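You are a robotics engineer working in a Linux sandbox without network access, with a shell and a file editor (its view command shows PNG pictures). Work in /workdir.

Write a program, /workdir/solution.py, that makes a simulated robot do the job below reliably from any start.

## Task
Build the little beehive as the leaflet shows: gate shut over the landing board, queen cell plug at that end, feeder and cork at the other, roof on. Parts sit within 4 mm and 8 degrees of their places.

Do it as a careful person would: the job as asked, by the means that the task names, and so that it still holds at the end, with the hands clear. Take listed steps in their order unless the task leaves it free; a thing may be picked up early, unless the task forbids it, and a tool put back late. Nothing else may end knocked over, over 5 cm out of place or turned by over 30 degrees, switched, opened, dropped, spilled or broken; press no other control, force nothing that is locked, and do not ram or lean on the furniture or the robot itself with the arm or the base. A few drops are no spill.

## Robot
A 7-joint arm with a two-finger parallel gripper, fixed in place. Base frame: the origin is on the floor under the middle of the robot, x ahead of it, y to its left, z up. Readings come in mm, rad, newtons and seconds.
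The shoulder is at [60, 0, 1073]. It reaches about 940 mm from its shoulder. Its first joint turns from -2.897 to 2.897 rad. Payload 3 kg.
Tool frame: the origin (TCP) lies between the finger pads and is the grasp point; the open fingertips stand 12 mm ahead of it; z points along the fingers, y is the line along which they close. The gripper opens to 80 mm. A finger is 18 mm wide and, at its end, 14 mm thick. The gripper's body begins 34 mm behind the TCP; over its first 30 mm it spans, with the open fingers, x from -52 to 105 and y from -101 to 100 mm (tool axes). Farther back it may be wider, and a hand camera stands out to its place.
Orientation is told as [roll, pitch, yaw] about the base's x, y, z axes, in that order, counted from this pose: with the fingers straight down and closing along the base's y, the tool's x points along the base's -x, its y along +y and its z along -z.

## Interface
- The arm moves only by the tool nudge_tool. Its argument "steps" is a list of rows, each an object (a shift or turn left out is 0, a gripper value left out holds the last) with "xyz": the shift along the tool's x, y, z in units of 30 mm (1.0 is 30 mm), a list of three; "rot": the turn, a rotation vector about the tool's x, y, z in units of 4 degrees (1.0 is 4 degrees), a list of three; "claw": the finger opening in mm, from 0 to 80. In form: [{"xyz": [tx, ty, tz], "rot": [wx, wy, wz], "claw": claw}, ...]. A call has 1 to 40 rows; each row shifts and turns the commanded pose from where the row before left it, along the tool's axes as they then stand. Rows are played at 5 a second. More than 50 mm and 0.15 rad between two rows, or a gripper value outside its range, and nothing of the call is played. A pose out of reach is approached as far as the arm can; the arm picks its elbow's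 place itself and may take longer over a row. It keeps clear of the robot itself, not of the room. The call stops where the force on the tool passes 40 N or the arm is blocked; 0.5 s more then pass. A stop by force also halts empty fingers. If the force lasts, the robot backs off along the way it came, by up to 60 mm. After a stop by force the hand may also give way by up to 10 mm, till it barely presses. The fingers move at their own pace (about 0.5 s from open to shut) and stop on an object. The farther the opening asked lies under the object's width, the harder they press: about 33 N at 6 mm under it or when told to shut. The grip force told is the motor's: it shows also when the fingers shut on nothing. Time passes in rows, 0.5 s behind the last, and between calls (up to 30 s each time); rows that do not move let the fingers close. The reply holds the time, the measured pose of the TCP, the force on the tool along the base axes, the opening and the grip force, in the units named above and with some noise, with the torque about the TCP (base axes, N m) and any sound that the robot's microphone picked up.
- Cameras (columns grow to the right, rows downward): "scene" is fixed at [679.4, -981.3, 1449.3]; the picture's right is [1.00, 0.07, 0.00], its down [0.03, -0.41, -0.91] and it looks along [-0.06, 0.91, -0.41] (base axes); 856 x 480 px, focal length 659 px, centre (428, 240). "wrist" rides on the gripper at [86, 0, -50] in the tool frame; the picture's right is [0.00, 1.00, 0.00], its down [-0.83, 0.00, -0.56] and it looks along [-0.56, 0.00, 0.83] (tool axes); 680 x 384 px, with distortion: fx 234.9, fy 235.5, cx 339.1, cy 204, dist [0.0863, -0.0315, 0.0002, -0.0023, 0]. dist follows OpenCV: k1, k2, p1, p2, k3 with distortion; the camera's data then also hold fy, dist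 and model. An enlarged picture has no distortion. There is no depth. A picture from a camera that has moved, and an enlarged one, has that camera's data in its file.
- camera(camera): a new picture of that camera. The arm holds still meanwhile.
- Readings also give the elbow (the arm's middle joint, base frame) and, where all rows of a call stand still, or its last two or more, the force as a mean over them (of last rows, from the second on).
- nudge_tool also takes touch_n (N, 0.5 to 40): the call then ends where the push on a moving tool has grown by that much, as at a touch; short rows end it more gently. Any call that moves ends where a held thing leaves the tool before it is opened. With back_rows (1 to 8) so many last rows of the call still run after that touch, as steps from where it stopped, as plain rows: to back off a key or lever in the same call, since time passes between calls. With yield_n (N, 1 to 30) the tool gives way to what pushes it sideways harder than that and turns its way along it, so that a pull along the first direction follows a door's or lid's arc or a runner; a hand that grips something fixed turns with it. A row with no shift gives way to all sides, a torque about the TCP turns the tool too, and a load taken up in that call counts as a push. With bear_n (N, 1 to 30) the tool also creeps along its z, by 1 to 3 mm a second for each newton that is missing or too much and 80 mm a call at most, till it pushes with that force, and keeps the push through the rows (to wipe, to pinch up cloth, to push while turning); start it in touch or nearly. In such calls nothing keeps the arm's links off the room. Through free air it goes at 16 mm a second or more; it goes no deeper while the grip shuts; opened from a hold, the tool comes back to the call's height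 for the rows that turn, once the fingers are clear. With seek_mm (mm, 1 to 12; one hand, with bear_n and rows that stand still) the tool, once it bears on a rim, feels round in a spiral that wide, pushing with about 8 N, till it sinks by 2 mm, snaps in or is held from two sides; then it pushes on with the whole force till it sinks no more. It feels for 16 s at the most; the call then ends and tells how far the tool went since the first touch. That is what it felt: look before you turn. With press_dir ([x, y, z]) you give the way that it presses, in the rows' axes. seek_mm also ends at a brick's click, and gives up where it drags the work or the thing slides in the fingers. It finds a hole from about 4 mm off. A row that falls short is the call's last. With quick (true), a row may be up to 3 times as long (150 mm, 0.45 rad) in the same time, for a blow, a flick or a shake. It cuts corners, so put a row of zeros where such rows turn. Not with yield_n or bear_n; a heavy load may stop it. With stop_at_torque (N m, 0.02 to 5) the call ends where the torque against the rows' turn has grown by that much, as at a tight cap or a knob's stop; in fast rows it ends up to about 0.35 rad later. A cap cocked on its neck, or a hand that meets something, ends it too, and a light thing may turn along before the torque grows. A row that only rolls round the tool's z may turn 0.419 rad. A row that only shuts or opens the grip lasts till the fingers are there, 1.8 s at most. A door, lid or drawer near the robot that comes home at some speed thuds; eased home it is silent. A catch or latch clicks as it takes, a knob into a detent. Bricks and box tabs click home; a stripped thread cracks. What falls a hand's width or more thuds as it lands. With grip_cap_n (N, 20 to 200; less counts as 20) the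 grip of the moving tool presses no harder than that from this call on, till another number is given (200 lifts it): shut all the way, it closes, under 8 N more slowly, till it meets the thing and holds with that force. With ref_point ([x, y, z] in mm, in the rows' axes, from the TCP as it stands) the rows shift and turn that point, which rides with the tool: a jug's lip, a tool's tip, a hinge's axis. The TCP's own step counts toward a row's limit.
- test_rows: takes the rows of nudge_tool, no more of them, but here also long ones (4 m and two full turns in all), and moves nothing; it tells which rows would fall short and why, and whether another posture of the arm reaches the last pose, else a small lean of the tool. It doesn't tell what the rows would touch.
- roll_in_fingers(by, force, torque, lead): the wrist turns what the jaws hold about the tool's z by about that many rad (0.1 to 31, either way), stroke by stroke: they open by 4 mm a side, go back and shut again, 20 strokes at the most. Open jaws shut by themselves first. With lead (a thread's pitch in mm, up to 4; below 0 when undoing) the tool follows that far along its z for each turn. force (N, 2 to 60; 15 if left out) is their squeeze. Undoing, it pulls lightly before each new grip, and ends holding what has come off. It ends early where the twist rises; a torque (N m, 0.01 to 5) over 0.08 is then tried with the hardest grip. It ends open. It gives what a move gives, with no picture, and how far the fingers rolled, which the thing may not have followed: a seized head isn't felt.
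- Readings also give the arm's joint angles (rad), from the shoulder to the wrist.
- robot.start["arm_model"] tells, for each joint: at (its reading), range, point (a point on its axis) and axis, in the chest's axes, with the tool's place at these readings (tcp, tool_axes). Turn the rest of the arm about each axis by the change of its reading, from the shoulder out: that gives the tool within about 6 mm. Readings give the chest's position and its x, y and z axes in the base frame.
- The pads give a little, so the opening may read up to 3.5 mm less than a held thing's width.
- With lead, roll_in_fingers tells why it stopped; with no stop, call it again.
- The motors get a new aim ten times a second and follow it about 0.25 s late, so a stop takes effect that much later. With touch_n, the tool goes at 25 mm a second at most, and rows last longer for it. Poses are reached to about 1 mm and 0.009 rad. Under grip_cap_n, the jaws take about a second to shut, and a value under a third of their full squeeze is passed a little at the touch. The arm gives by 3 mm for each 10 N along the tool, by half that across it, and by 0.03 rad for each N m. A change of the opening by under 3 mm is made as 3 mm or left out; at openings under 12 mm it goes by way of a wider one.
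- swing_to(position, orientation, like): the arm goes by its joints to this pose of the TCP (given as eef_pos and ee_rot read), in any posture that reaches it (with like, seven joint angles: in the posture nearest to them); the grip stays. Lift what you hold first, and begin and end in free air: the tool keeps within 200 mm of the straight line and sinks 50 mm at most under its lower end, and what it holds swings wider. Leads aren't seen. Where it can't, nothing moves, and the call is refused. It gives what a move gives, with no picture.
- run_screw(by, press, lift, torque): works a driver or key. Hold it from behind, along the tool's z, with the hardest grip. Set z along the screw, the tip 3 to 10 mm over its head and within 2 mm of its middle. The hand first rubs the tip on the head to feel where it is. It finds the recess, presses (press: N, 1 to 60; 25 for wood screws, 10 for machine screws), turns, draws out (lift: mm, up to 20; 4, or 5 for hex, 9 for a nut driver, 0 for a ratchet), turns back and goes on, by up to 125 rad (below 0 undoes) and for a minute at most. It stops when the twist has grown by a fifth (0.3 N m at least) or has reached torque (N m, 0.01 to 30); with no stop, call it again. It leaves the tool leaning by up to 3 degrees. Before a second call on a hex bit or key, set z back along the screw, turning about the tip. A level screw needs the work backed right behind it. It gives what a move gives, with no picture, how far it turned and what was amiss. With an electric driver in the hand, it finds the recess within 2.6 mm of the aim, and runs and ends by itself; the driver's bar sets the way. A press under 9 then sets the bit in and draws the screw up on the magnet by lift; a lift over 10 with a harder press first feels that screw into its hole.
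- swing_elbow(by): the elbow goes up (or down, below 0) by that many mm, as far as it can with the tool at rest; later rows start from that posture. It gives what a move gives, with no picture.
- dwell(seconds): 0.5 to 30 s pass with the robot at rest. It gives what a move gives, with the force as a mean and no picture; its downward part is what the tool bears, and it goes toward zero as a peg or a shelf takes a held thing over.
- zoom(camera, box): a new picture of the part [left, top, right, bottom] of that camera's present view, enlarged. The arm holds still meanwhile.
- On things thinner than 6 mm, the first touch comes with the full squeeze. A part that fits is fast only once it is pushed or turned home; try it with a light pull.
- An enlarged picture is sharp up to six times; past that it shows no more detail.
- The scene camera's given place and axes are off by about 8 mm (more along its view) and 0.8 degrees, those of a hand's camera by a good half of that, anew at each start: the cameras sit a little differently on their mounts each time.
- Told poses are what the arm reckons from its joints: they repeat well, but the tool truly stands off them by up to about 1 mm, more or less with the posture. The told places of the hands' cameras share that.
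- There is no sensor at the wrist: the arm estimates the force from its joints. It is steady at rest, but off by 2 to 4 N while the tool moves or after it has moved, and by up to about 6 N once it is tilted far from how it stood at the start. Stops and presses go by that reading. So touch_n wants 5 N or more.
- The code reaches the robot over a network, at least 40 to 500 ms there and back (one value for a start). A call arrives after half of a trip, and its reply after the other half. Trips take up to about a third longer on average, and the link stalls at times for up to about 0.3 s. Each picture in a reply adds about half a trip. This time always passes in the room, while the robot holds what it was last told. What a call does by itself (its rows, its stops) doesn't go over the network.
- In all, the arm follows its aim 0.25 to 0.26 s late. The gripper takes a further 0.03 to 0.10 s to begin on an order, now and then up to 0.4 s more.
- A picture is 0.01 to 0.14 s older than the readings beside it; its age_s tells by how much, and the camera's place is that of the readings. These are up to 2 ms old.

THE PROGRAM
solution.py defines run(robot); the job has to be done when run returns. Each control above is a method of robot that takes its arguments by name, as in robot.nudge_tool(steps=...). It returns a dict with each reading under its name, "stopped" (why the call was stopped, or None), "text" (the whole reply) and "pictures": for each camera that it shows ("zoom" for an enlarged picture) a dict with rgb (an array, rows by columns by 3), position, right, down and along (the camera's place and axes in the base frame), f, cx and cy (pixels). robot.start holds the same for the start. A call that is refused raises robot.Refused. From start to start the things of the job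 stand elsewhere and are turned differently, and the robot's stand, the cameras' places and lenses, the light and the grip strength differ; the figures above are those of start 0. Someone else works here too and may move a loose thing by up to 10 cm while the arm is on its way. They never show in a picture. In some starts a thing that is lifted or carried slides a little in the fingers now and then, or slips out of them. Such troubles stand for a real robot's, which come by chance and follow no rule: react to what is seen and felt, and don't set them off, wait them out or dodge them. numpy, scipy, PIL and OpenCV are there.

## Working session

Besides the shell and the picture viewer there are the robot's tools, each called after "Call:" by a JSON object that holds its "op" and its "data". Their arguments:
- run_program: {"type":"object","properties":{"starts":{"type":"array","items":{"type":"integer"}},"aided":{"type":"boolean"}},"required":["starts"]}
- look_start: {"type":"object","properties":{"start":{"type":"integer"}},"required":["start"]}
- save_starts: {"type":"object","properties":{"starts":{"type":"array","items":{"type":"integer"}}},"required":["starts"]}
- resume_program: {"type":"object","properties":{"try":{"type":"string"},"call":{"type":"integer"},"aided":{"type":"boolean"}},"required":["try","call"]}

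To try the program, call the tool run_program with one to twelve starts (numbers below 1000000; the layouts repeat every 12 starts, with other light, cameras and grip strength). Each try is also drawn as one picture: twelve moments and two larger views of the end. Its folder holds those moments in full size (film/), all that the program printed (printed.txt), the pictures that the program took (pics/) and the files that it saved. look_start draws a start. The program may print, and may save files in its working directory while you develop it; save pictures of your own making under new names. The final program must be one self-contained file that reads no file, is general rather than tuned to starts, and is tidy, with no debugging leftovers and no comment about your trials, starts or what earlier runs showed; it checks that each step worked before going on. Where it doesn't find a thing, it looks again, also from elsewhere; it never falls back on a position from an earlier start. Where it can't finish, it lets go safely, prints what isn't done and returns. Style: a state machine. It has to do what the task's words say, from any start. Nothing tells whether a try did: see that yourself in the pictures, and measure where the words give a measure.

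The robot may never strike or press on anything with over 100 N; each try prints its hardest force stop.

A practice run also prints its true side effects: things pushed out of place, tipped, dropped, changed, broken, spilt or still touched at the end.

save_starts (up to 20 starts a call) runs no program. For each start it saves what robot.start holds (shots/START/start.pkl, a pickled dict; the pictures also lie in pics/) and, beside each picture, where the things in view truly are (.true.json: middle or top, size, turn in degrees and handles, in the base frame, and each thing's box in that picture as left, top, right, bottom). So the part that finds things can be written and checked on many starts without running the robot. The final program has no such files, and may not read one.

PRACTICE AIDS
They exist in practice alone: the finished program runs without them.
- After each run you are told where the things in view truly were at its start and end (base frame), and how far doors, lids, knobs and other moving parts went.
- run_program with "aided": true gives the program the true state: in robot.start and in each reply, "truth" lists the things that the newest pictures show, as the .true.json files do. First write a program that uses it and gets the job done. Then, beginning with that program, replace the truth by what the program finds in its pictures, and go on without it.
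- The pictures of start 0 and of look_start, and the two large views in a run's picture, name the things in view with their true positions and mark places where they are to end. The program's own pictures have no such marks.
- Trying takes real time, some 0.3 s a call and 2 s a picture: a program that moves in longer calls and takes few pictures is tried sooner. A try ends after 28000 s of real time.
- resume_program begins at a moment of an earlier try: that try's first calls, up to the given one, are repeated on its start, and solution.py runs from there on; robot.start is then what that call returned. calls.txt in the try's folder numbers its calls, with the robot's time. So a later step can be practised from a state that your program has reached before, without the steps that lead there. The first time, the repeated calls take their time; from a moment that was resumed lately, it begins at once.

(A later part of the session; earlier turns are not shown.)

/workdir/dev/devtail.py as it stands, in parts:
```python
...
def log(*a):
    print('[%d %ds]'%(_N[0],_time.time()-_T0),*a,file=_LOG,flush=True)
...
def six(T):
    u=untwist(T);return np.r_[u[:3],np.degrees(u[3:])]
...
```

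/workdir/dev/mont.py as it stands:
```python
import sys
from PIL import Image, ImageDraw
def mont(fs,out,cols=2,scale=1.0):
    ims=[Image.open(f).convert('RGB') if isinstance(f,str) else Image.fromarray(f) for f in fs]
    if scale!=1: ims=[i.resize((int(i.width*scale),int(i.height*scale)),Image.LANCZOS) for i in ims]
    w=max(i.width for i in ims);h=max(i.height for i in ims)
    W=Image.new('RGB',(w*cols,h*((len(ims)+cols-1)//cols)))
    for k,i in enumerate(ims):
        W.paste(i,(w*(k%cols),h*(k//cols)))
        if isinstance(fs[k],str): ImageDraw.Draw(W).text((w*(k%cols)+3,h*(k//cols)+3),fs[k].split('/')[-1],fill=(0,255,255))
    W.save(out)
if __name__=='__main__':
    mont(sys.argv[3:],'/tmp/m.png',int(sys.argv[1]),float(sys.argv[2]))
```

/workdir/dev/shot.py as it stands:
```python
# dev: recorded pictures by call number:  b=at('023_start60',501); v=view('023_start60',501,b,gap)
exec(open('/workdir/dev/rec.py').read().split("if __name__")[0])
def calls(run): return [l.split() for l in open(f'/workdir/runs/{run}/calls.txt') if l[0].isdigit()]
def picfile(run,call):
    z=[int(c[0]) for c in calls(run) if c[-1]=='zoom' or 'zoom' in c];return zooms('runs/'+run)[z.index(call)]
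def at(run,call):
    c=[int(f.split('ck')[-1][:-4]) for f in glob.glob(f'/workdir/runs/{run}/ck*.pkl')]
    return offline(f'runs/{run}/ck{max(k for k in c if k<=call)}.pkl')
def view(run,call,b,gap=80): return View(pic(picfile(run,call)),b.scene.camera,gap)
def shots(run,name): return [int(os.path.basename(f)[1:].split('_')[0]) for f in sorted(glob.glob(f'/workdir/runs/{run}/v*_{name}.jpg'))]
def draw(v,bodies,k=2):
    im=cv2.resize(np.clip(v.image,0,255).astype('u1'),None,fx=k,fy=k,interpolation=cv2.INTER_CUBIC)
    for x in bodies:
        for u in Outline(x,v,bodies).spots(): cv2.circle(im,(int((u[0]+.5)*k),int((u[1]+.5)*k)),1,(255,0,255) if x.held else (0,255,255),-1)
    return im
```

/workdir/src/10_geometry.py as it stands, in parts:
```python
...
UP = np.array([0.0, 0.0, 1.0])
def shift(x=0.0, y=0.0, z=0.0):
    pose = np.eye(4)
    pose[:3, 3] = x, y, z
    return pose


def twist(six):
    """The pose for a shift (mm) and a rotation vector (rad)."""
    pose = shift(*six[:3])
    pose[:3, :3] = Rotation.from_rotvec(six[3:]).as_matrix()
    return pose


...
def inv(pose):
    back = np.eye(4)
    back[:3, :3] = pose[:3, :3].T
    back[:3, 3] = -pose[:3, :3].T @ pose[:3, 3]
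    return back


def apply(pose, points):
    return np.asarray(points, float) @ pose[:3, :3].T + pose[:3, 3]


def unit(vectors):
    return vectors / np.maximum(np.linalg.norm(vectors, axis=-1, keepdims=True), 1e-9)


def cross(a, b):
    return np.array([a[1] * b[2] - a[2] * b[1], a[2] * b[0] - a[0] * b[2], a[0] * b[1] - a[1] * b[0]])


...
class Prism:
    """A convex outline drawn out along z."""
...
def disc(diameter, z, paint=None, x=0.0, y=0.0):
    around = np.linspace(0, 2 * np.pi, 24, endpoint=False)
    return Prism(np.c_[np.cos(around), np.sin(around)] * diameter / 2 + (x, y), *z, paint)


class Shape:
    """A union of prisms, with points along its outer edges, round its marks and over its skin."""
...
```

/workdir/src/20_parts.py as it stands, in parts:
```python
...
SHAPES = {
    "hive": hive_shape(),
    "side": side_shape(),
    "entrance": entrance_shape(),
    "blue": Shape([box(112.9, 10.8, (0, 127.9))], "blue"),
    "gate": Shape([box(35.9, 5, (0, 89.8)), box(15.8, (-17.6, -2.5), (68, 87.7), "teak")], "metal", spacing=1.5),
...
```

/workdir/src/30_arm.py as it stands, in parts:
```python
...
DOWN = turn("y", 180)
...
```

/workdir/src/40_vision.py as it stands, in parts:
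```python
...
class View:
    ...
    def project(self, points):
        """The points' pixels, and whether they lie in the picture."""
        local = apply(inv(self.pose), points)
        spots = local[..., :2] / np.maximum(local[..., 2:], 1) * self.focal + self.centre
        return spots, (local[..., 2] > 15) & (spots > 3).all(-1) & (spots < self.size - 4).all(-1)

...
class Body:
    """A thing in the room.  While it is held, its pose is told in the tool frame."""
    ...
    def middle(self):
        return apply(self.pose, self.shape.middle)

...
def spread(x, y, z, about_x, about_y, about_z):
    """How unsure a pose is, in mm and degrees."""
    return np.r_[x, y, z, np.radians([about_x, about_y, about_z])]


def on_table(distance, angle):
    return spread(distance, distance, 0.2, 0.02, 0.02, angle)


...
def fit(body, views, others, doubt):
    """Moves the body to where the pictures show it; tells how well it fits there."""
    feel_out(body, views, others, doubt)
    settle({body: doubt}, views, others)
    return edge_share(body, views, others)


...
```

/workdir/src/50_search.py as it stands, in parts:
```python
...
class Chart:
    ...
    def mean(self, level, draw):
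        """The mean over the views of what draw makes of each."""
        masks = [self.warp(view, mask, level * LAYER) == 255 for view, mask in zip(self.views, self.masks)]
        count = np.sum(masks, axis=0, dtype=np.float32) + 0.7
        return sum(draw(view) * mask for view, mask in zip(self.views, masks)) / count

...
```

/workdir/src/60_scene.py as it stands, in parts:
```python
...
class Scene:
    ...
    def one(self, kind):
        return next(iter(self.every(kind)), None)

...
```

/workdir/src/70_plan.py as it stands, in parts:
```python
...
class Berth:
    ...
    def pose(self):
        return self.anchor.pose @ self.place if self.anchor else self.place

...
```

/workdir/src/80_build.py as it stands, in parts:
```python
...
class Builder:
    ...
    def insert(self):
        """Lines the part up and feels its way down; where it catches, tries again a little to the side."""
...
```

View /tmp/m.png

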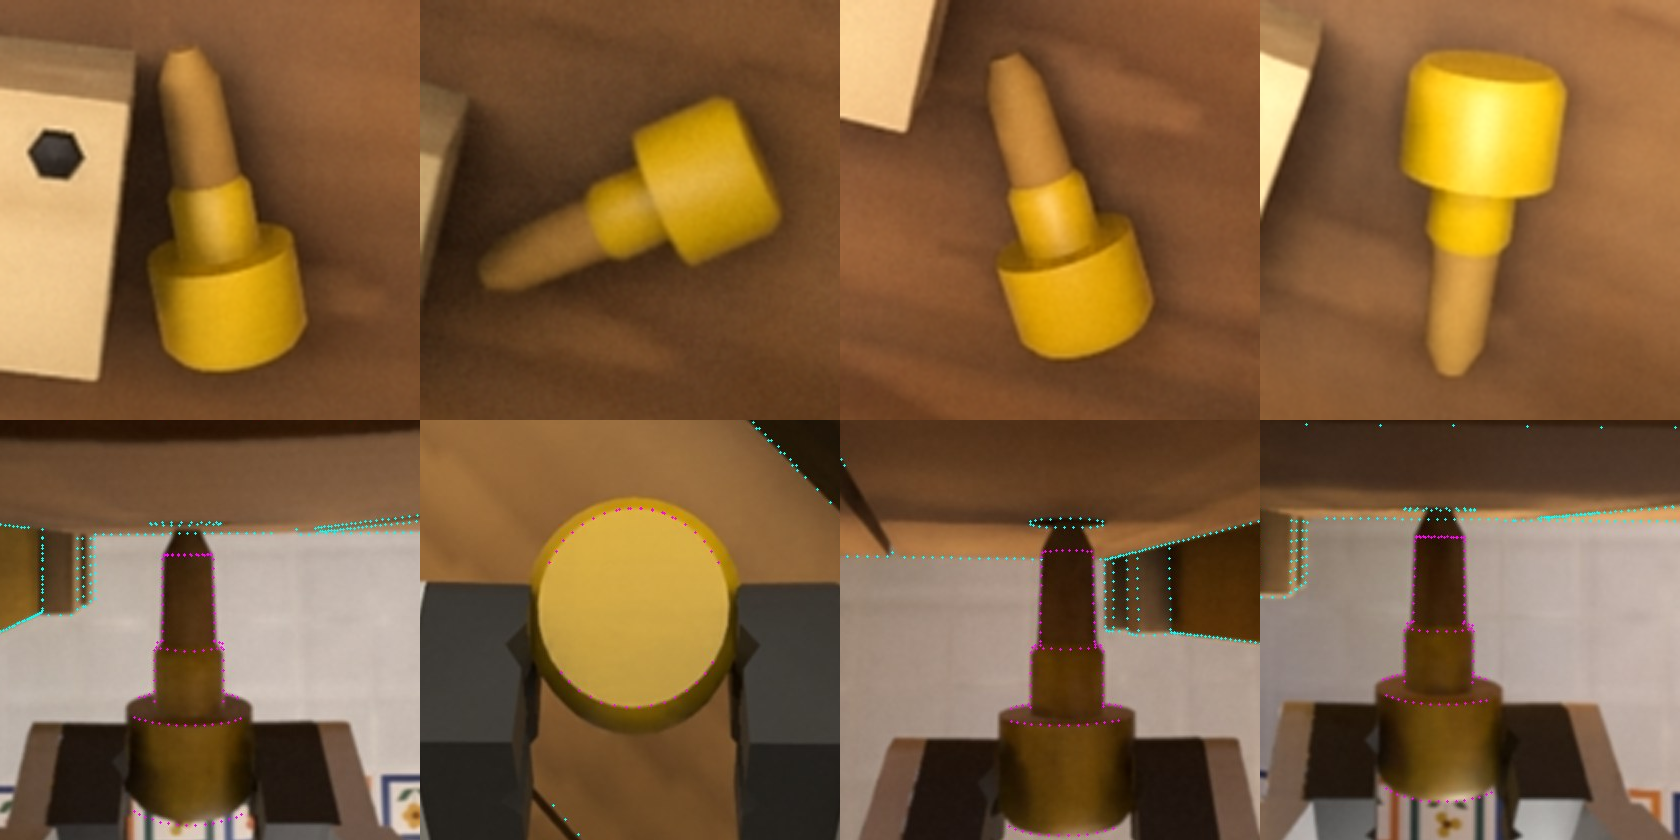

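```bash
cd /workdir; python3 - <<'E'
import sys; sys.path.insert(0,'dev'); from ed import sub
sub('10_','''    """A convex outline drawn out along z."""

    def __init__(self, outline, bottom, top, paint):
        self.outline, self.paint = np.array(outline, float), paint
        self.bottom, self.top = bottom, top
        self.round = len(outline) > 4
        along = unit(np.roll(self.outline, -1, 0) - self.outline)
        sides = np.c_[along[:, 1], -along[:, 0], np.zeros(len(along))]
        self.normals = np.vstack([sides, -UP, UP])
        self.offsets = np.r_[(sides[:, :2] * self.outline).sum(1), -bottom, top]
''','''    """A convex outline drawn out along z, on the way to which it may grow or shrink by the taper."""

    def __init__(self, outline, bottom, top, paint, taper=1.0):
        self.outline, self.paint = np.array(outline, float), paint
        self.bottom, self.top, self.taper = bottom, top, taper
        self.round = len(outline) > 4
        foot = np.c_[self.outline, np.full(len(outline), bottom)]
        sides = unit(np.cross(np.roll(foot, -1, 0) - foot, foot * (taper - 1, taper - 1, 0) + (top - bottom) * UP))
        self.normals = np.vstack([sides, -UP, UP])
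        self.offsets = np.r_[(sides * foot).sum(1), -bottom, top]
''')
sub('10_','''            yield np.r_[here, self.top], np.r_[there, self.top], side, UP, False
''','''            yield np.r_[here * self.taper, self.top], np.r_[there * self.taper, self.top], side, UP, False
''')
sub('10_','''np.r_[here, self.bottom], np.r_[here, self.top], side, before''','''np.r_[here, self.bottom], np.r_[here * self.taper, self.top], side, before''')
sub('10_','''def disc(diameter, z, paint=None, x=0.0, y=0.0):
    around = np.linspace(0, 2 * np.pi, 24, endpoint=False)
    return Prism(np.c_[np.cos(around), np.sin(around)] * diameter / 2 + (x, y), *z, paint)
''','''def disc(diameter, z, paint=None, x=0.0, y=0.0, taper=1.0):
    around = np.linspace(0, 2 * np.pi, 24, endpoint=False)
    return Prism(np.c_[np.cos(around), np.sin(around)] * diameter / 2 + (x, y), *z, paint, taper)


def turned(profile, paint=None):
    """The solids of a turned piece, from its diameters at rising heights."""
    return [disc(a, (low, high), paint, taper=b / a) for (a, low), (b, high) in zip(profile, profile[1:])]
''')
E
cat > /tmp/t.py <<'E'
exec(open('/workdir/dev/shot.py').read())
D=[];S=[]
for s in (60,64,66,67,69,71):
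    r=f'023_start{s}';c=shots(r,'line_cork')[0];b=at(r,c);D.append((b,view(r,c,b,19.6)))
    c=shots(r,'sight_cork')[1];S.append((b,view(r,c,b,35)))
def test(d0=20,d1=21,h1=11.5,d2=18,s1=11,s0=10.5,show=False):
    SHAPES['cork']=Shape(turned([(d0,0),(d1,h1),(d2,14)])+turned([(s0,-8),(s1,0)]),'cork',spacing=1.5);o=[];ims=[];o2=[]
    for b,v in D:
        p=Body('cork',inv(shift(z=14.5)@DOWN));p.held=True
        m=fit(p,[v],[],spread(1.5,.4,1.5,.4,2,.4));o.append(np.r_[m,six(p.pose@shift(z=14.5)@DOWN)[[0,2,4]]])
        im=draw(v,[p]);h,w=im.shape[:2];ims.append(im[h-350:,w//2-220:w//2+130])
    for b,v in S:
        k=b.scene.one('cork');p=Body('cork',shift(*k.pose[:2,3],770));o2.append(fit(p,[v],[],on_table(2,.1)))
        u=(v.project(p.middle[None])[0][0]*2).astype(int);im=draw(v,[p]);ims.append(im[max(0,u[1]-175):u[1]+175,u[0]-175:u[0]+175])
    print(d0,d1,h1,d2,s1,s0,np.mean(o,0),np.std(o,0),np.mean(o2).round(3))
    if show: mont(ims,'/tmp/m.png',4,1)
test(show=True)
for k,vs in dict(d0=(19.5,20.5,21),h1=(10,12.5),d2=(17,17.5,18.5),s0=(9,9.7,11.3)).items():
    for x in vs: test(**{k:x})
E
python3 /tmp/t.py
```

```text
20 21 11.5 18 11 10.5 [ 0.57  0.93 -0.5   0.61] [0.05 0.55 0.31 0.45] 0.611
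19.5 21 11.5 18 11 10.5 [ 0.56  1.8  -1.    1.12] [0.05 0.52 0.33 0.47] 0.542
20.5 21 11.5 18 11 10.5 [0.6  0.03 0.01 0.1 ] [0.05 0.51 0.3  0.52] 0.579
21 21 11.5 18 11 10.5 [ 0.63 -0.65  0.39 -0.17] [0.05 0.54 0.3  0.55] 0.504
20 21 10 18 11 10.5 [ 0.69  0.94 -0.51  0.65] [0.06 0.52 0.32 0.51] 0.689
20 21 12.5 18 11 10.5 [ 0.58  0.92 -0.5   0.64] [0.05 0.54 0.31 0.5 ] 0.604
20 21 11.5 17 11 10.5 [ 0.52  1.45 -0.82 -2.04] [0.04 0.46 0.36 0.7 ] 0.459
20 21 11.5 17.5 11 10.5 [ 0.57  1.21 -0.68 -0.45] [0.04 0.46 0.33 0.64] 0.489
20 21 11.5 18.5 11 10.5 [ 0.54  0.68 -0.36  1.6 ] [0.05 0.56 0.32 0.41] 0.569
20 21 11.5 18 11 9 [ 0.65  0.98 -0.54  0.68] [0.06 0.53 0.31 0.53] 0.609
20 21 11.5 18 11 9.7 [ 0.62  0.83 -0.44  0.5 ] [0.05 0.49 0.3  0.52] 0.607
20 21 11.5 18 11 11.3 [ 0.56  1.03 -0.56  0.74] [0.05 0.52 0.32 0.52] 0.609
```

View /tmp/m.png

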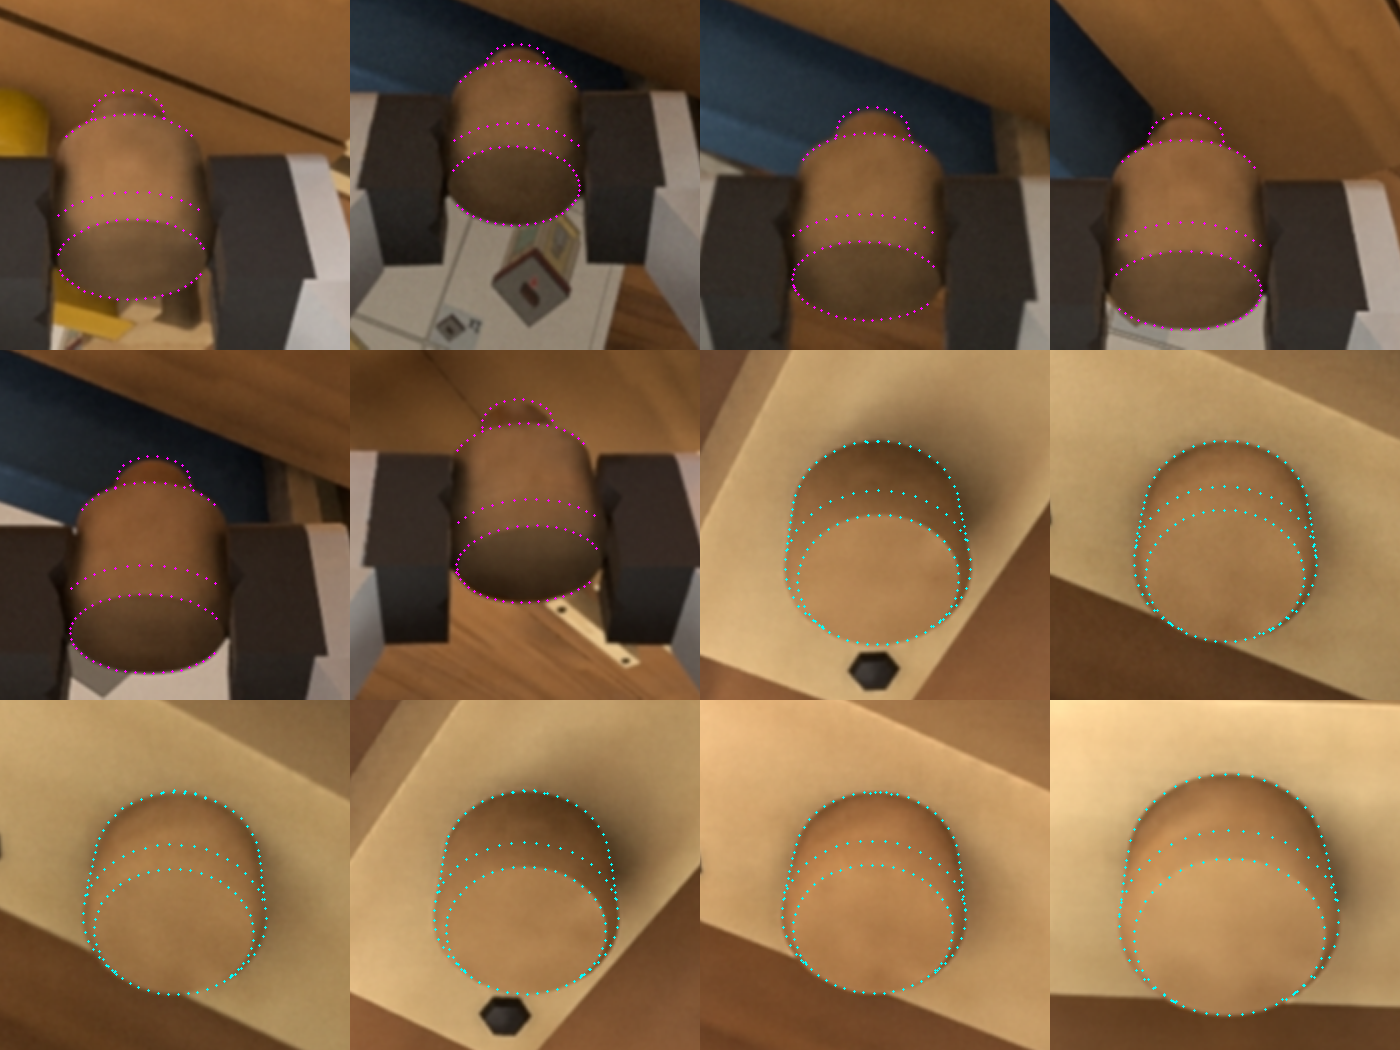

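```bash
cd /workdir; cat > /tmp/t.py <<'E'
exec(open('/workdir/dev/shot.py').read())
D=[];S=[]
for s,tilt,yaw in ((60,41,270),(63,41,90),(69,41,270),(71,41,270),(66,41,270),(67,41,270)):
    r=f'023_start{s}';c=shots(r,'line_plug')[-1];b=at(r,c)
    L=[l for l in open(f'/workdir/runs/{r}/log.txt') if 'route hold' in l and int(l[1:].split()[0])<c][-1]
    h=np.array(L.split('hold [')[1].split(']')[0].split(),float);h[3:]=np.radians(h[3:])
    D.append((b,view(r,c,b,18.6),twist(h)))
    c=shots(r,'sight_plug')[1];b=at(r,c);S.append((b,view(r,c,b,35)))
def test(d0=20,h1=12,d2=17.5,s1=11,s0=10,n=-9.5,c1=8.4,c0=8,t=-23,td=4,show=False):
    SHAPES['plug']=Shape(turned([(d0,0),(20,h1),(d2,14)])+turned([(s0,n),(s1,n+2),(s1,0)])+turned([(td,-28),(c0,t),(c1,n)],'cell'),'amber',spacing=1.5);o=[];ims=[];o2=[]
    for b,v,h in D:
        p=Body('plug',inv(h));p.held=True
        m=fit(p,[v],[],spread(1.5,.4,1.5,.4,2,.4));o.append(np.r_[m,six(p.pose@h)[[0,2,4]]])
        u=(v.project(apply(v.tool,p.middle[None]))[0][0]*2).astype(int);im=draw(v,[p]);ims.append(im[max(0,u[1]-175):u[1]+175,u[0]-175:u[0]+175])
    for b,v in S:
        k=b.scene.one('plug');p=Body('plug',k.pose);o2.append(fit(p,[v],[],spread(3,3,.3,.5,.5,3)))
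        u=(v.project(p.middle[None])[0][0]*2).astype(int);im=draw(v,[p]);ims.append(im[max(0,u[1]-175):u[1]+175,u[0]-175:u[0]+175])
    print(np.mean(o,0),np.std(o,0),np.mean(o2).round(3),np.round(o[1],1))
    if show: mont(ims,'/tmp/m.png',4,1)
test(show=True)
for k,vs in dict(d0=(19.5,),h1=(10.5,11.3),d2=(17,18),s0=(9,11),n=(-8.5,-9,-10),c1=(8,9),c0=(7.5,8.5),t=(-22,-24),td=(3,5)).items():
    for x in vs: print(k,x,end=' ');test(**{k:x})
E
python3 /tmp/t.py
```

```text
[ 0.64 -0.03  1.52 -0.18] [0.13 1.08 1.25 1.45] 0.63 [ 0.8  0.6  4.  -3.1]
d0 19.5 [ 0.66 -0.33  1.69 -0.13] [0.13 0.85 1.14 2.04] 0.572 [ 0.8  0.7  4.  -4.6]
h1 10.5 [0.64 0.5  0.8  0.37] [0.15 1.97 0.88 0.78] 0.677 [ 0.4  4.2 -0.7 -0.2]
h1 11.3 [0.64 0.5  0.8  0.37] [0.15 1.97 0.88 0.78] 0.689 [ 0.4  4.2 -0.7 -0.2]
d2 17 [ 0.6   1.36  0.26 -0.73] [0.11 1.65 0.79 0.73] 0.629 [ 0.6  4.2  0.4 -2.2]
d2 18 [ 0.66 -0.23  1.63  0.68] [0.12 1.42 0.78 1.05] 0.66 [ 0.7  1.7  2.7 -0.6]
s0 9 [ 0.64  0.01  1.5  -0.18] [0.13 1.05 1.25 1.46] 0.611 [ 0.8  0.6  4.  -3.1]
s0 11 [ 0.63 -0.05  1.53 -0.16] [0.14 1.1  1.25 1.47] 0.614 [ 0.8  0.6  4.  -3.1]
n -8.5 [ 0.63 -0.01  1.5  -0.13] [0.14 1.03 1.25 1.5 ] 0.591 [ 0.8  0.6  4.  -3.1]
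n -9 [ 0.65 -0.22  1.61 -0.35] [0.13 0.8  1.18 1.26] 0.612 [ 0.8  0.6  4.  -3.1]
n -10 [ 0.67 -0.23  1.62 -0.44] [0.14 0.85 1.19 1.22] 0.631 [ 0.8  0.6  4.  -3.1]
c1 8 [ 0.62 -0.01  1.49 -0.23] [0.13 1.13 1.28 1.39] 0.608 [ 0.8  0.6  4.  -3.1]
c1 9 [ 0.66 -0.27  1.65 -0.42] [0.13 0.83 1.16 1.22] 0.637 [ 0.8  0.6  4.  -3.1]
c0 7.5 [0.61 0.39 1.31 0.57] [0.13 1.1  1.34 1.9 ] 0.6 [ 0.8  0.6  4.  -3.1]
c0 8.5 [ 0.65 -0.28  1.65 -0.45] [0.13 0.83 1.16 1.21] 0.622 [ 0.8  0.6  4.  -3.1]
t -22 [ 0.63 -0.02  1.51 -0.16] [0.13 1.07 1.26 1.47] 0.611 [ 0.8  0.6  4.  -3.1]
t -24 [ 0.65 -0.28  1.65 -0.45] [0.13 0.84 1.17 1.21] 0.624 [ 0.8  0.6  4.  -3.1]
td 3 [0.63 0.2  1.4  0.11] [0.13 0.93 1.31 1.69] 0.622 [ 0.8  0.6  4.  -3.1]
td 5 [ 0.63 -0.1   1.56 -0.23] [0.13 1.11 1.25 1.42] 0.594 [ 0.8  0.6  4.  -3.1]
```

View /tmp/m.png

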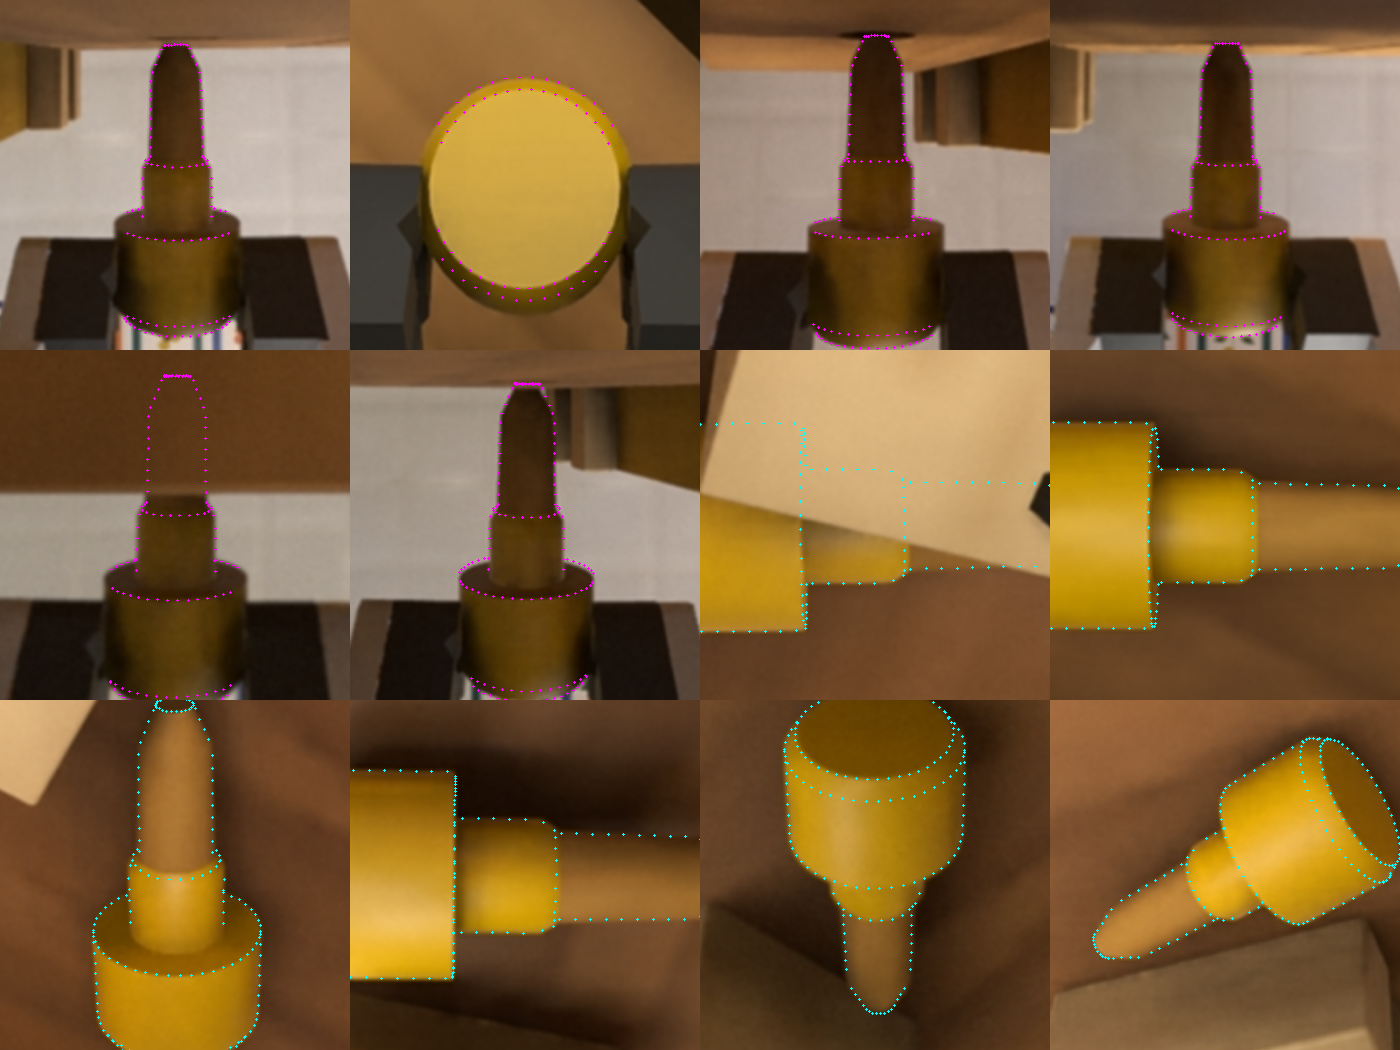

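```bash
cd /workdir; python3 - <<'E'
import sys; sys.path.insert(0,'dev'); from ed import sub
sub('20_','''    "plug": Shape([disc(20, (0, 13.8)), disc(11, (-9.7, 0)), disc(8.2, (-24, -9.7), "cell")], "amber", spacing=1.5),
    "cork": Shape([disc(21, (0, 11.8)), disc(11, (-10, 0))], "cork", spacing=1.5),
''','''    "plug": Shape(turned([(20, 0), (20, 12), (17.8, 14)]) + turned([(10, -10), (11, -8), (11, 0)])
                  + turned([(4, -28), (8, -23), (8.6, -10)], "cell"), "amber", spacing=1.5),
    "cork": Shape(turned([(20.2, 0), (21, 10), (18, 14)]) + turned([(9.2, -8), (11, -5.5), (11, 0)]), "cork", spacing=1.5),
''')
E
./lgs 023_start61 "STATE locate gate" 60; grep -c "held thing left" runs/023*/log.txt; grep -h -B6 "stop: .*held thing left" runs/023*/log.txt | grep -e STATE -e gap | cut -c1-80
```

```text
[141 508s] sight gate 1.25 [-0.05 -1.25 -0.01 -0.64 0.01 -0.48]
[142 513s] route hold [0. 2. 68. 78.39 -78.39 62.91] tool polar [38.77 490.75 758.9 -0.01 -0.01 152.94] berth None [49.25 453.5 759.76 0. 0. 100.75]
[142 513s] STATE grasp gate
[145 518s] sight gate 1.29 [0.24 0.12 -0.24 -0.03 0.1 1.06]
[148 521s] gap 35.0
[152 527s] line 25 miss [0.47 0.79] [-0.45 0.65 -1.21 0.13 0.51 -0.44] merit 0.79 grip [-1.23 -0.47 0.42 -0.29 -0.24 -0.06] anchor 0.00 [0. 0. 0.]
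[153 530s] down (0, 0) height -0.7 [-0.6 -1.9 1. ]
[161 539s] sight gate 1.21 [-0.41 -0.93 -0.58 -0.2 0.6 -0.28]
[162 540s] route hold [0. -4.27 89.14 109.16 109.16 -31.3 ] tool polar [46.61 458.5 757.47 0.77 0.2 -76.26] berth hive [45.57 772.42 898.54 -0.02 -0.5 -2.42]
[162 540s] STATE grasp gate
[166 545s] sight gate 1.36 [-0.51 -0.57 -0.14 0.03 0.03 0.07]
[169 549s] gap 35.3
[174 561s] line 90 miss [0.74 0.24] [0.72 -0.1 0.74 0.06 -0.24 0.44] merit 0.84 grip [0.06 -0.62 -0.51 -0.36 0. -0.18] anchor 0.80 [-0.3 1.2 -0.05]
[176 565s] line 16 miss [0.11 1.23] [0.1 -1.13 -0.29 -0.13 -0.27 0.32] merit 0.00 grip [0.06 -0.62 -0.51 -0.36 0. -0.18] anchor 0.65 [0.16 -0.22 0.08]
[178 569s] line 16 miss [0.39 0.5 ] [0.37 -0.43 -0.43 -0.19 0.2 -0.22] merit 0.00 grip [0.06 -0.62 -0.51 -0.36 0. -0.18] anchor 0.66 [-0.34 0.36 0.02]
[179 573s] down (0, 0) height 0.2 [-0.9 -1.7 -0.1]
[182 575s] STATE check gate
[187 582s] measure hive 0.74 [0.47 -0.82 -0.08] [0.62 0.69 0.73 0.75 0.59 0.59] [-0.42 0.22 16.67] 5.7
[187 582s] STATE press gate
[191 589s] pressed [-0.3 -0.8 0.4] [-1.32 0.84 16.73 0. -0.11 0.07]
[192 590s] STATE check gate
[197 595s] measure hive 0.73 [-0.3 0.05 0.01] [0.82 0.74 0.76 0.68 0.61 0.52] [0.47 -0.01 13.8 ] 5.4
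[197 596s] STATE press gate
[201 602s] pressed [-0.9 -1. 0.4] [-0.78 0.66 14. 0.11 0.11 -0.03]
[202 603s] STATE check gate
[207 609s] measure hive 0.73 [0.26 -0.07 0.06] [0.95 0.78 0.8 0.89 0.66 0.6 ] [3.79 -0. 14. ] 5.7
[207 609s] STATE press gate
[211 616s] pressed [0.9 -0.9 0.1] [-1.12 0.48 14.15 0.11 0.11 0.03]
[212 617s] STATE check gate
[217 622s] measure hive 0.74 [-0.18 0.1 -0.04] [0.88 0.74 0.65 0.79 0.63 0.57] [4.59 -0.23 13.31] 5.7
[222 629s] sight gate 0.09 [-0.79 0.55 -0.14 0.18 0.45 -2.81]
[222 629s] SETBACK the gate is not where it was
[222 629s] STATE recover gate
[250 676s] refound [69.17 916.53 754.15] [-0.72 -0.7 -0.01]
[251 680s] SETBACK there is no room to look from
[251 680s] STATE recover gate
[253 681s] SETBACK there is no room to look from
[253 681s] STATE recover gate
[255 682s] SETBACK there is no room to look from
[255 682s] STATE give_up gate
runs/023_start60/log.txt:2
runs/023_start61/log.txt:0
runs/023_start62/log.txt:4
runs/023_start63/log.txt:2
runs/023_start64/log.txt:0
runs/023_start65/log.txt:0
runs/023_start66/log.txt:0
runs/023_start67/log.txt:0
runs/023_start68/log.txt:0
runs/023_start69/log.txt:0
runs/023_start70/log.txt:0
runs/023_start71/log.txt:0
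[34 335s] STATE grasp first side wall
[41 342s]   gap 10.8
[251 720s] STATE grasp second frame
[258 728s]   gap 13.2
[259 729s] STATE carry second frame
[314 804s] STATE locate third frame
[314 804s] STATE plan third frame
[315 806s] STATE grasp third frame
[321 812s]   gap 13.2
[379 908s] STATE plan queen cell plug
[380 920s] STATE grasp queen cell plug
[386 927s]   gap 41.3
[387 928s] STATE carry queen cell plug
```

```bash
cd /workdir/runs/023_start61; python3 ../../dev/mont.py 2 0.6 v174*.jpg v178*.jpg v187_check0*.jpg v187_check1*.jpg v217_check0*.jpg v222*.jpg
```

```text
(no output)
```

View /tmp/m.png

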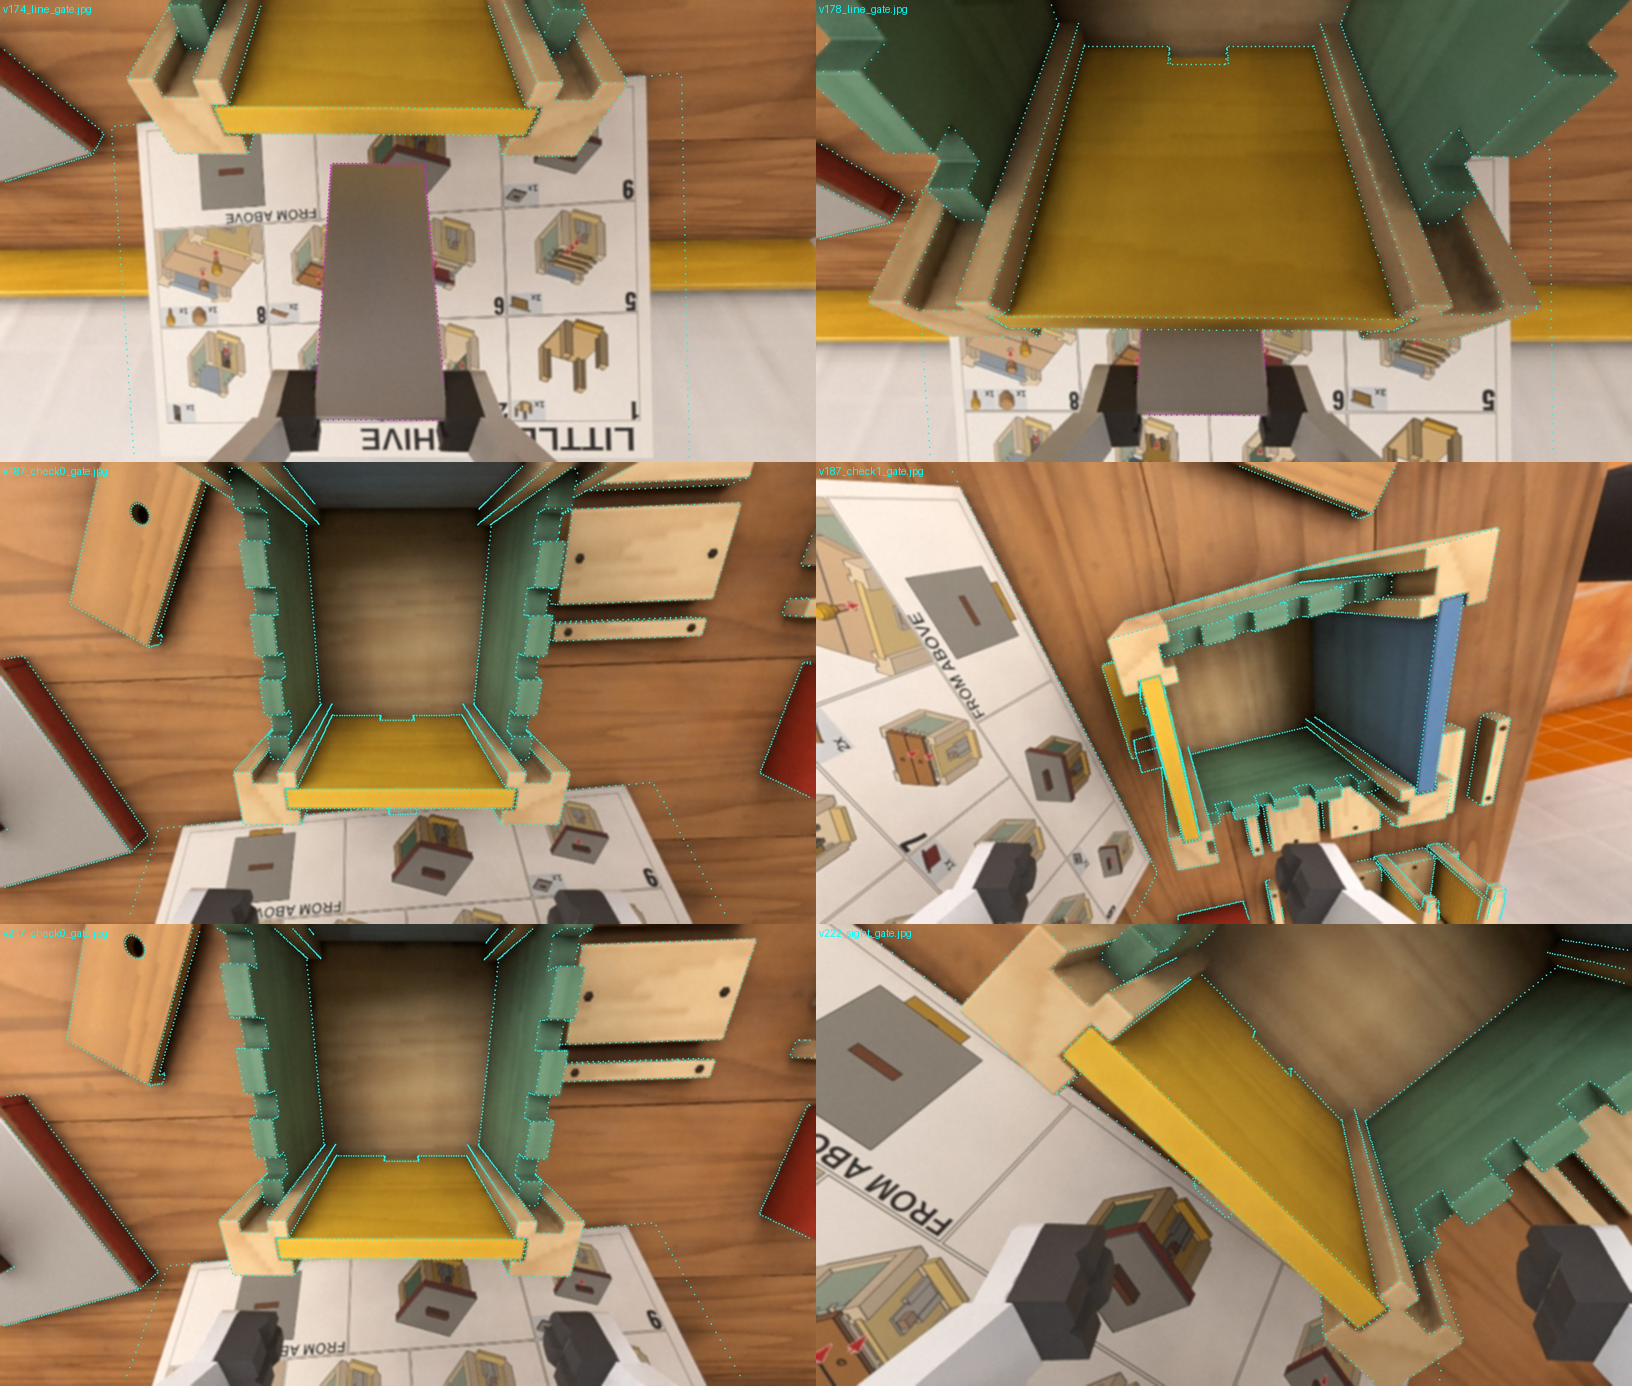

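```bash
cd /workdir; echo 62; ./lgs 023_start62 "STATE grasp second frame" 12;  ./lgs 023_start62 "STATE check queen" 30; echo 68; ./lgs 023_start68 "STATE check first frame" 30
```

```text
62
[251 720s] STATE grasp second frame
[255 724s] sight frame 0.8 [-1.8 0.84 -0.7 0.43 0.58 -0.2 ]
[258 728s] gap 13.2
[260 730s] stop: stopped in row 4: the held thing left the tool; the commanded pose is now the measured one [-0.7 -0.5 -0.7]
[260 731s] SETBACK the arm did not arrive (stopped in row 4: the held thing left the tool; the commanded pose is now the measured one)
[260 731s] STATE recover second frame
[260 731s] SETBACK the second frame slipped out of the fingers
[260 731s] STATE recover second frame
[287 761s] refound [173.06 646.23 784.01] [-0. -0.02 1. ]
[288 763s] route hold [0. 0. 83.8 0. 180. 0. ] tool polar [80.07 655.09 825.9 0. -0.02 55.48] berth hive [42.47 582.87 861.38 0. -0. 82.83]
[288 763s] STATE grasp second frame
[292 768s] sight frame 0.66 [-1.52 -0.23 -0.44 0.05 -0.22 -0.45]
[534 1158s] STATE check queen cell plug
[539 1165s] measure hive 0.73 [-0.07 0.17 0.01] [0.85 0.86 0.83 0.79] [1.6 0.4 -2.37] 0.1
[539 1166s] STATE press queen cell plug
[543 1174s] pressed [-5.2 -4.8 23.8] [-0.1 -0.37 -2.67 0.69 -0.17 -0.2 ]
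[544 1176s] SETBACK the arm did not arrive (out of reach)
[544 1176s] STATE recover queen cell plug
[573 1209s] SETBACK the plug is not in sight
[573 1209s] STATE recover queen cell plug
[600 1245s] SETBACK the plug is not in sight
[600 1245s] STATE recover queen cell plug
[627 1281s] SETBACK the plug is not in sight
[627 1281s] STATE give_up queen cell plug
68
[201 625s] STATE check first frame
[206 632s] measure hive 0.65 [-0.13 0.22 -0. ] [1.09 0.62 1.09] [-1.21 13.91 10.78] 0.5
[206 632s] STATE shove first frame
[212 640s] shoved [0.6 -0.1 0.3] [-1.05 -0.53 0.27 -0.03 0.01 0.09]
[214 642s] STATE check first frame
[219 648s] measure hive 0.68 [-0.03 -0.09 0.02] [0.41 0.99 0.5 ] [-2.52 -0.35 0.64] 0.1
[219 648s] STATE shove first frame
[219 648s] SETBACK there is no grip on the first frame
[219 648s] STATE recover first frame
[247 679s] SETBACK the frame is not in sight
[247 679s] STATE recover first frame
[274 711s] SETBACK the frame is not in sight
[274 711s] STATE recover first frame
[301 741s] SETBACK the frame is not in sight
[301 741s] STATE give_up first frame
```

```bash
cd /workdir; echo 65; ./lgs 023_start65 "STATE grasp first side" 200 | grep -v " line " | cut -c1-150 | head -90
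```

```text
65
[34 336s] STATE grasp first side wall
[38 340s] sight side 1.31 [-1.05 -0.5 -0.07 -0.28 0.09 -0.05]
[41 343s] gap 10.7
[50 367s] down (0, 0) height 0.1 [-0.1 -0.1 3.1]
[53 371s] STATE check first side wall
[58 376s] measure hive 0.80 [-0.38 0.35 -0.06] [1.09 1.09] [0.39 -0.25 -0.02] 0.4
[58 376s] CHECKPOINT 58 1 table 740.7
[59 377s] route hold [0. 0. 97.8 -180. 0. 0. ] tool polar [57.23 626.41 838.56 0. -0.01 -102.27] berth hive [48.25 564.57 861.7 -0. 0. -4.5 ]
[59 377s] STATE grasp second side wall
[62 382s] sight side 1.18 [0.45 0.46 0.18 0.26 0.05 0.05]
[65 385s] gap 10.6
[80 416s] down (0, 0) height 0.3 [1. 0.4 1.7]
[83 419s] STATE check second side wall
[88 424s] measure hive 0.81 [0.02 -0.13 -0. ] [1.08 1.08] [-0.07 0.1 0.26] 0.2
[88 425s] CHECKPOINT 88 2 table 740.7
[89 425s] route hold [0. 0. 111.9 -180. 0. 0. ] tool polar [61.16 475.06 853.28 -0. -0. 73.8 ] berth hive [41.18 489.3 876.09 -0. -0. 92.56]
[89 425s] STATE grasp entrance wall
[92 428s] sight entrance 0.97 [-0.36 0.11 -0.98 -0.2 0.18 0.04]
[95 431s] gap 11.0
[102 453s] down (0, 0) height 1.1 [-0.2 0.1 1.4]
[105 456s] STATE check entrance wall
[110 462s] measure hive 0.77 [-0.44 -0.12 -0.01] [0.91 0.91] [0.36 -0.3 0.39] 0.4
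[110 462s] CHECKPOINT 110 3 table 740.7
[111 463s] route hold [0. 0. 111.9 0. 180. 0. ] tool polar [55.99 695.02 852.84 -0. -0.01 79.04] berth hive [41.79 637.32 875.81 -0. 0. 91.99]
[111 463s] STATE grasp blue wall
[115 467s] sight blue 1.11 [-0.33 0.93 0.03 0.35 0.15 0.09]
[118 470s] gap 11.0
[125 490s] down (0, 0) height 2.8 [0.3 0.8 1.5]
[126 492s] down (0, 0) height 2.7 [0.1 -1.6 10.5]
[127 496s] SETBACK the arm did not arrive (out of reach)
[127 496s] STATE recover blue wall
[134 513s] down (0, 0) height 3.2 [1.5 0.9 0.6]
[135 516s] down (0, 0) height 3.1 [1.3 -0.1 1.4]
[139 533s] down (0.7, 0) height 3.2 [1. 0.8 1.3]
[140 535s] down (0.7, 0) height 3.1 [1. 0.3 1.7]
[152 567s] down (-0.7, 0) height 3.2 [0.7 0.1 1.5]
[153 570s] down (-0.7, 0) height 3.2 [1.5 -0.1 1.9]
[163 596s] down (0, 0.7) height 3.9 [0.5 0.5 2.5]
[164 598s] down (0, 0.7) height 3.7 [-0.1 1.2 3.7]
[170 616s] down (0, -0.7) height 3.5 [-0.4 0.4 1.4]
[171 618s] down (0, -0.7) height 3.5 [-0.1 0.4 1.3]
[181 643s] down (1.3, 0) height 3.8 [-0.5 -0.1 0. ]
[182 645s] down (1.3, 0) height 3.8 [-0.7 0. 1.6]
[190 666s] down (-1.3, 0) height 3.2 [-1.1 -0.1 1.7]
[191 668s] down (-1.3, 0) height 3.1 [-0.8 -0.7 1.7]
[203 688s] down (0, 1.3) height 126.9 [-0.1 0.1 0.2]
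[209 701s] down (0, -1.3) height 3.4 [0.3 1. 0.7]
[210 704s] down (0, -1.3) height 3.4 [0.9 1. 0.5]
[211 707s] SETBACK the blue wall does not go in
[211 707s] STATE recover blue wall
[218 724s] down (0, 0) height 3.5 [1.7 -0.4 -0.9]
[219 726s] down (0, 0) height 3.4 [1.2 -0.8 0. ]
[231 752s] down (0.7, 0) height 3.7 [0.1 0.1 2.3]
[232 754s] down (0.7, 0) height 3.5 [0.5 -0.1 1.6]
[244 780s] down (-0.7, 0) height 3.2 [0.5 0.7 1.9]
[245 783s] down (-0.7, 0) height 3.1 [0.6 0.1 2.5]
[249 799s] down (0, 0.7) height 3.3 [0.1 0.7 1.9]
[250 802s] down (0, 0.7) height 3.3 [-0.1 0.5 2.1]
[262 828s] down (0, -0.7) height 3.6 [0. -1.6 0. ]
[263 830s] down (0, -0.7) height 3.5 [0.3 -1.2 0.5]
[275 858s] down (1.3, 0) height 3.8 [1.4 -0.8 0.5]
[276 861s] down (1.3, 0) height 3.7 [1.2 -1.2 1. ]
[286 885s] down (-1.3, 0) height 3.5 [0.3 -0.2 1.3]
[287 888s] down (-1.3, 0) height 3.5 [0.3 0.1 1.8]
[291 904s] down (0, 1.3) height 3.4 [-0.4 1.2 0.9]
[292 906s] down (0, 1.3) height 3.4 [0.6 0.6 0.9]
[302 931s] down (0, -1.3) height 3.8 [0.8 -0.2 0.7]
[303 933s] down (0, -1.3) height 3.8 [0.7 -0.2 1. ]
[304 938s] SETBACK the blue wall does not go in
[304 938s] STATE recover blue wall
[312 955s] down (0, 0) height 3.3 [0.8 1.6 -0.3]
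[313 958s] down (0, 0) height 3.5 [0.4 0.9 0.5]
[319 978s] down (0.7, 0) height 3.8 [-0.8 -0.3 1.9]
[320 980s] down (0.7, 0) height 3.6 [-0.1 0.5 1.6]
[332 1007s] down (-0.7, 0) height 2.6 [-0.4 0.1 0.1]
[333 1010s] down (-0.7, 0) height 2.6 [-0.4 0. -0.2]
[341 1032s] down (0, 0.7) height 2.2 [1.2 0. 0.1]
[344 1034s] STATE check blue wall
[350 1041s] measure hive 0.72 [-0.61 0.07 0.17] [1.28 1.28] [-0.51 -0.12 -0.64] 0.2
[350 1041s] CHECKPOINT 350 4 table 740.7
[355 1047s] sight gate 0.91 [0.27 -1.46 0.07 -0.52 0. 0.79]
[355 1048s] STATE drag gate
[355 1048s] SETBACK there is no grip on the gate
[355 1048s] STATE recover gate
[363 1061s] refound [588.55 206.03 744.65] [0.89 0.41 0.22]
[368 1069s] sight gate 0.9 [0.33 -0.79 0.09 -0.47 -0.1 -2.85]
[368 1069s] STATE drag gate
[368 1069s] SETBACK there is no grip on the gate
[368 1069s] STATE recover gate
[376 1084s] refound [588.49 206.37 745.01] [0.89 0.41 0.23]
```

```bash
cd /workdir; sed -n '/STATE grasp blue/,/STATE recover/p' runs/023_start65/log.txt | cut -c1-210 | head -24; grep -h "  down" runs/023*/log.txt | awk '{for(i=1;i<=NF;i++) if($i=="height") print int($(i+1)+100.5)-100}' | sort -n | uniq -c | tr '\n' ';'
```

```text
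[111 463s] STATE grasp blue wall
[113 466s]   elbow [ 0.58  0.66  0.49  1.59 -0.35  0.97 -1.18] [ 51. -35.  -9.]
[114 466s]   elbow [ 0.72  0.62  0.31  1.6  -0.21  0.94 -1.26] [ 31. -21.  -3.]
[115 467s]   sight blue 1.11 [-0.33  0.93  0.03  0.35  0.15  0.09]
[118 470s]   gap 11.0
[119 472s] STATE carry blue wall
[120 475s] STATE insert blue wall
[122 478s]   line 148 miss [0.69 0.77] [ 0.66 -0.51  1.96 -0.35 -0.58 -0.27] merit 0.87 grip [ 1.12  0.46 -1.43  0.33 -0.82  0.23] anchor 0.79 [ 0.26 -0.12 -0.04]
[124 481s]   line 132 miss [0.47 0.5 ] [ 0.45  0.22  0.48  0.27 -0.32  0.28] merit 0.85 grip [ 1.31  0.51 -1.48  0.29 -0.94  0.21] anchor 0.79 [ 0.03 -0.18  0.02]
[125 490s]   stop: stopped in row 30: the force on the tool changed by as much as was asked; the commanded pose now lies on the row's line, as far along as the tool got [0.3 0.8 1.5]
[125 490s]   off [ 41.88 637.77 871.39  -0.01   0.01  92.38] [-0.27 -0.29 -5.82  0.19 -0.11 -0.04] [168.  61. 117.] [ 0.51  0.53  0.24  1.87 -0.19  0.78 -1.49]
[125 490s]   down (0, 0) height 2.8 [0.3 0.8 1.5]
[126 492s]   off [ 41.88 637.77 871.39  -0.01   0.01  92.38] [ 0.01 -0.72 -5.72  0.19 -0.22 -0.04] [168.  61. 117.] [ 0.51  0.53  0.24  1.86 -0.19  0.78 -1.49]
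[126 492s]   down (0, 0) height 2.7 [ 0.1 -1.6 10.5]
[127 496s]   off [  41.88  637.77 1006.87   -0.01    0.01   92.38] [-1.23  1.01  5.67 -0.22  0.29  0.42] [150.  77. 117.] [ 0.48  0.35  0.28  1.79 -0.13  1.03 -1.51]
[127 496s] SETBACK the arm did not arrive (out of reach)
[127 496s] STATE recover blue wall
      1 -2;      6 -1;     68 0;     42 1;     15 2;     28 3;     21 4;      7 5;     35 6;     76 7;     15 8;      1 9;      3 10;      2 11;      1 17;      1 22;      1 44;      3 45;      1 46;      1 127;      1 128;      6 129;
```

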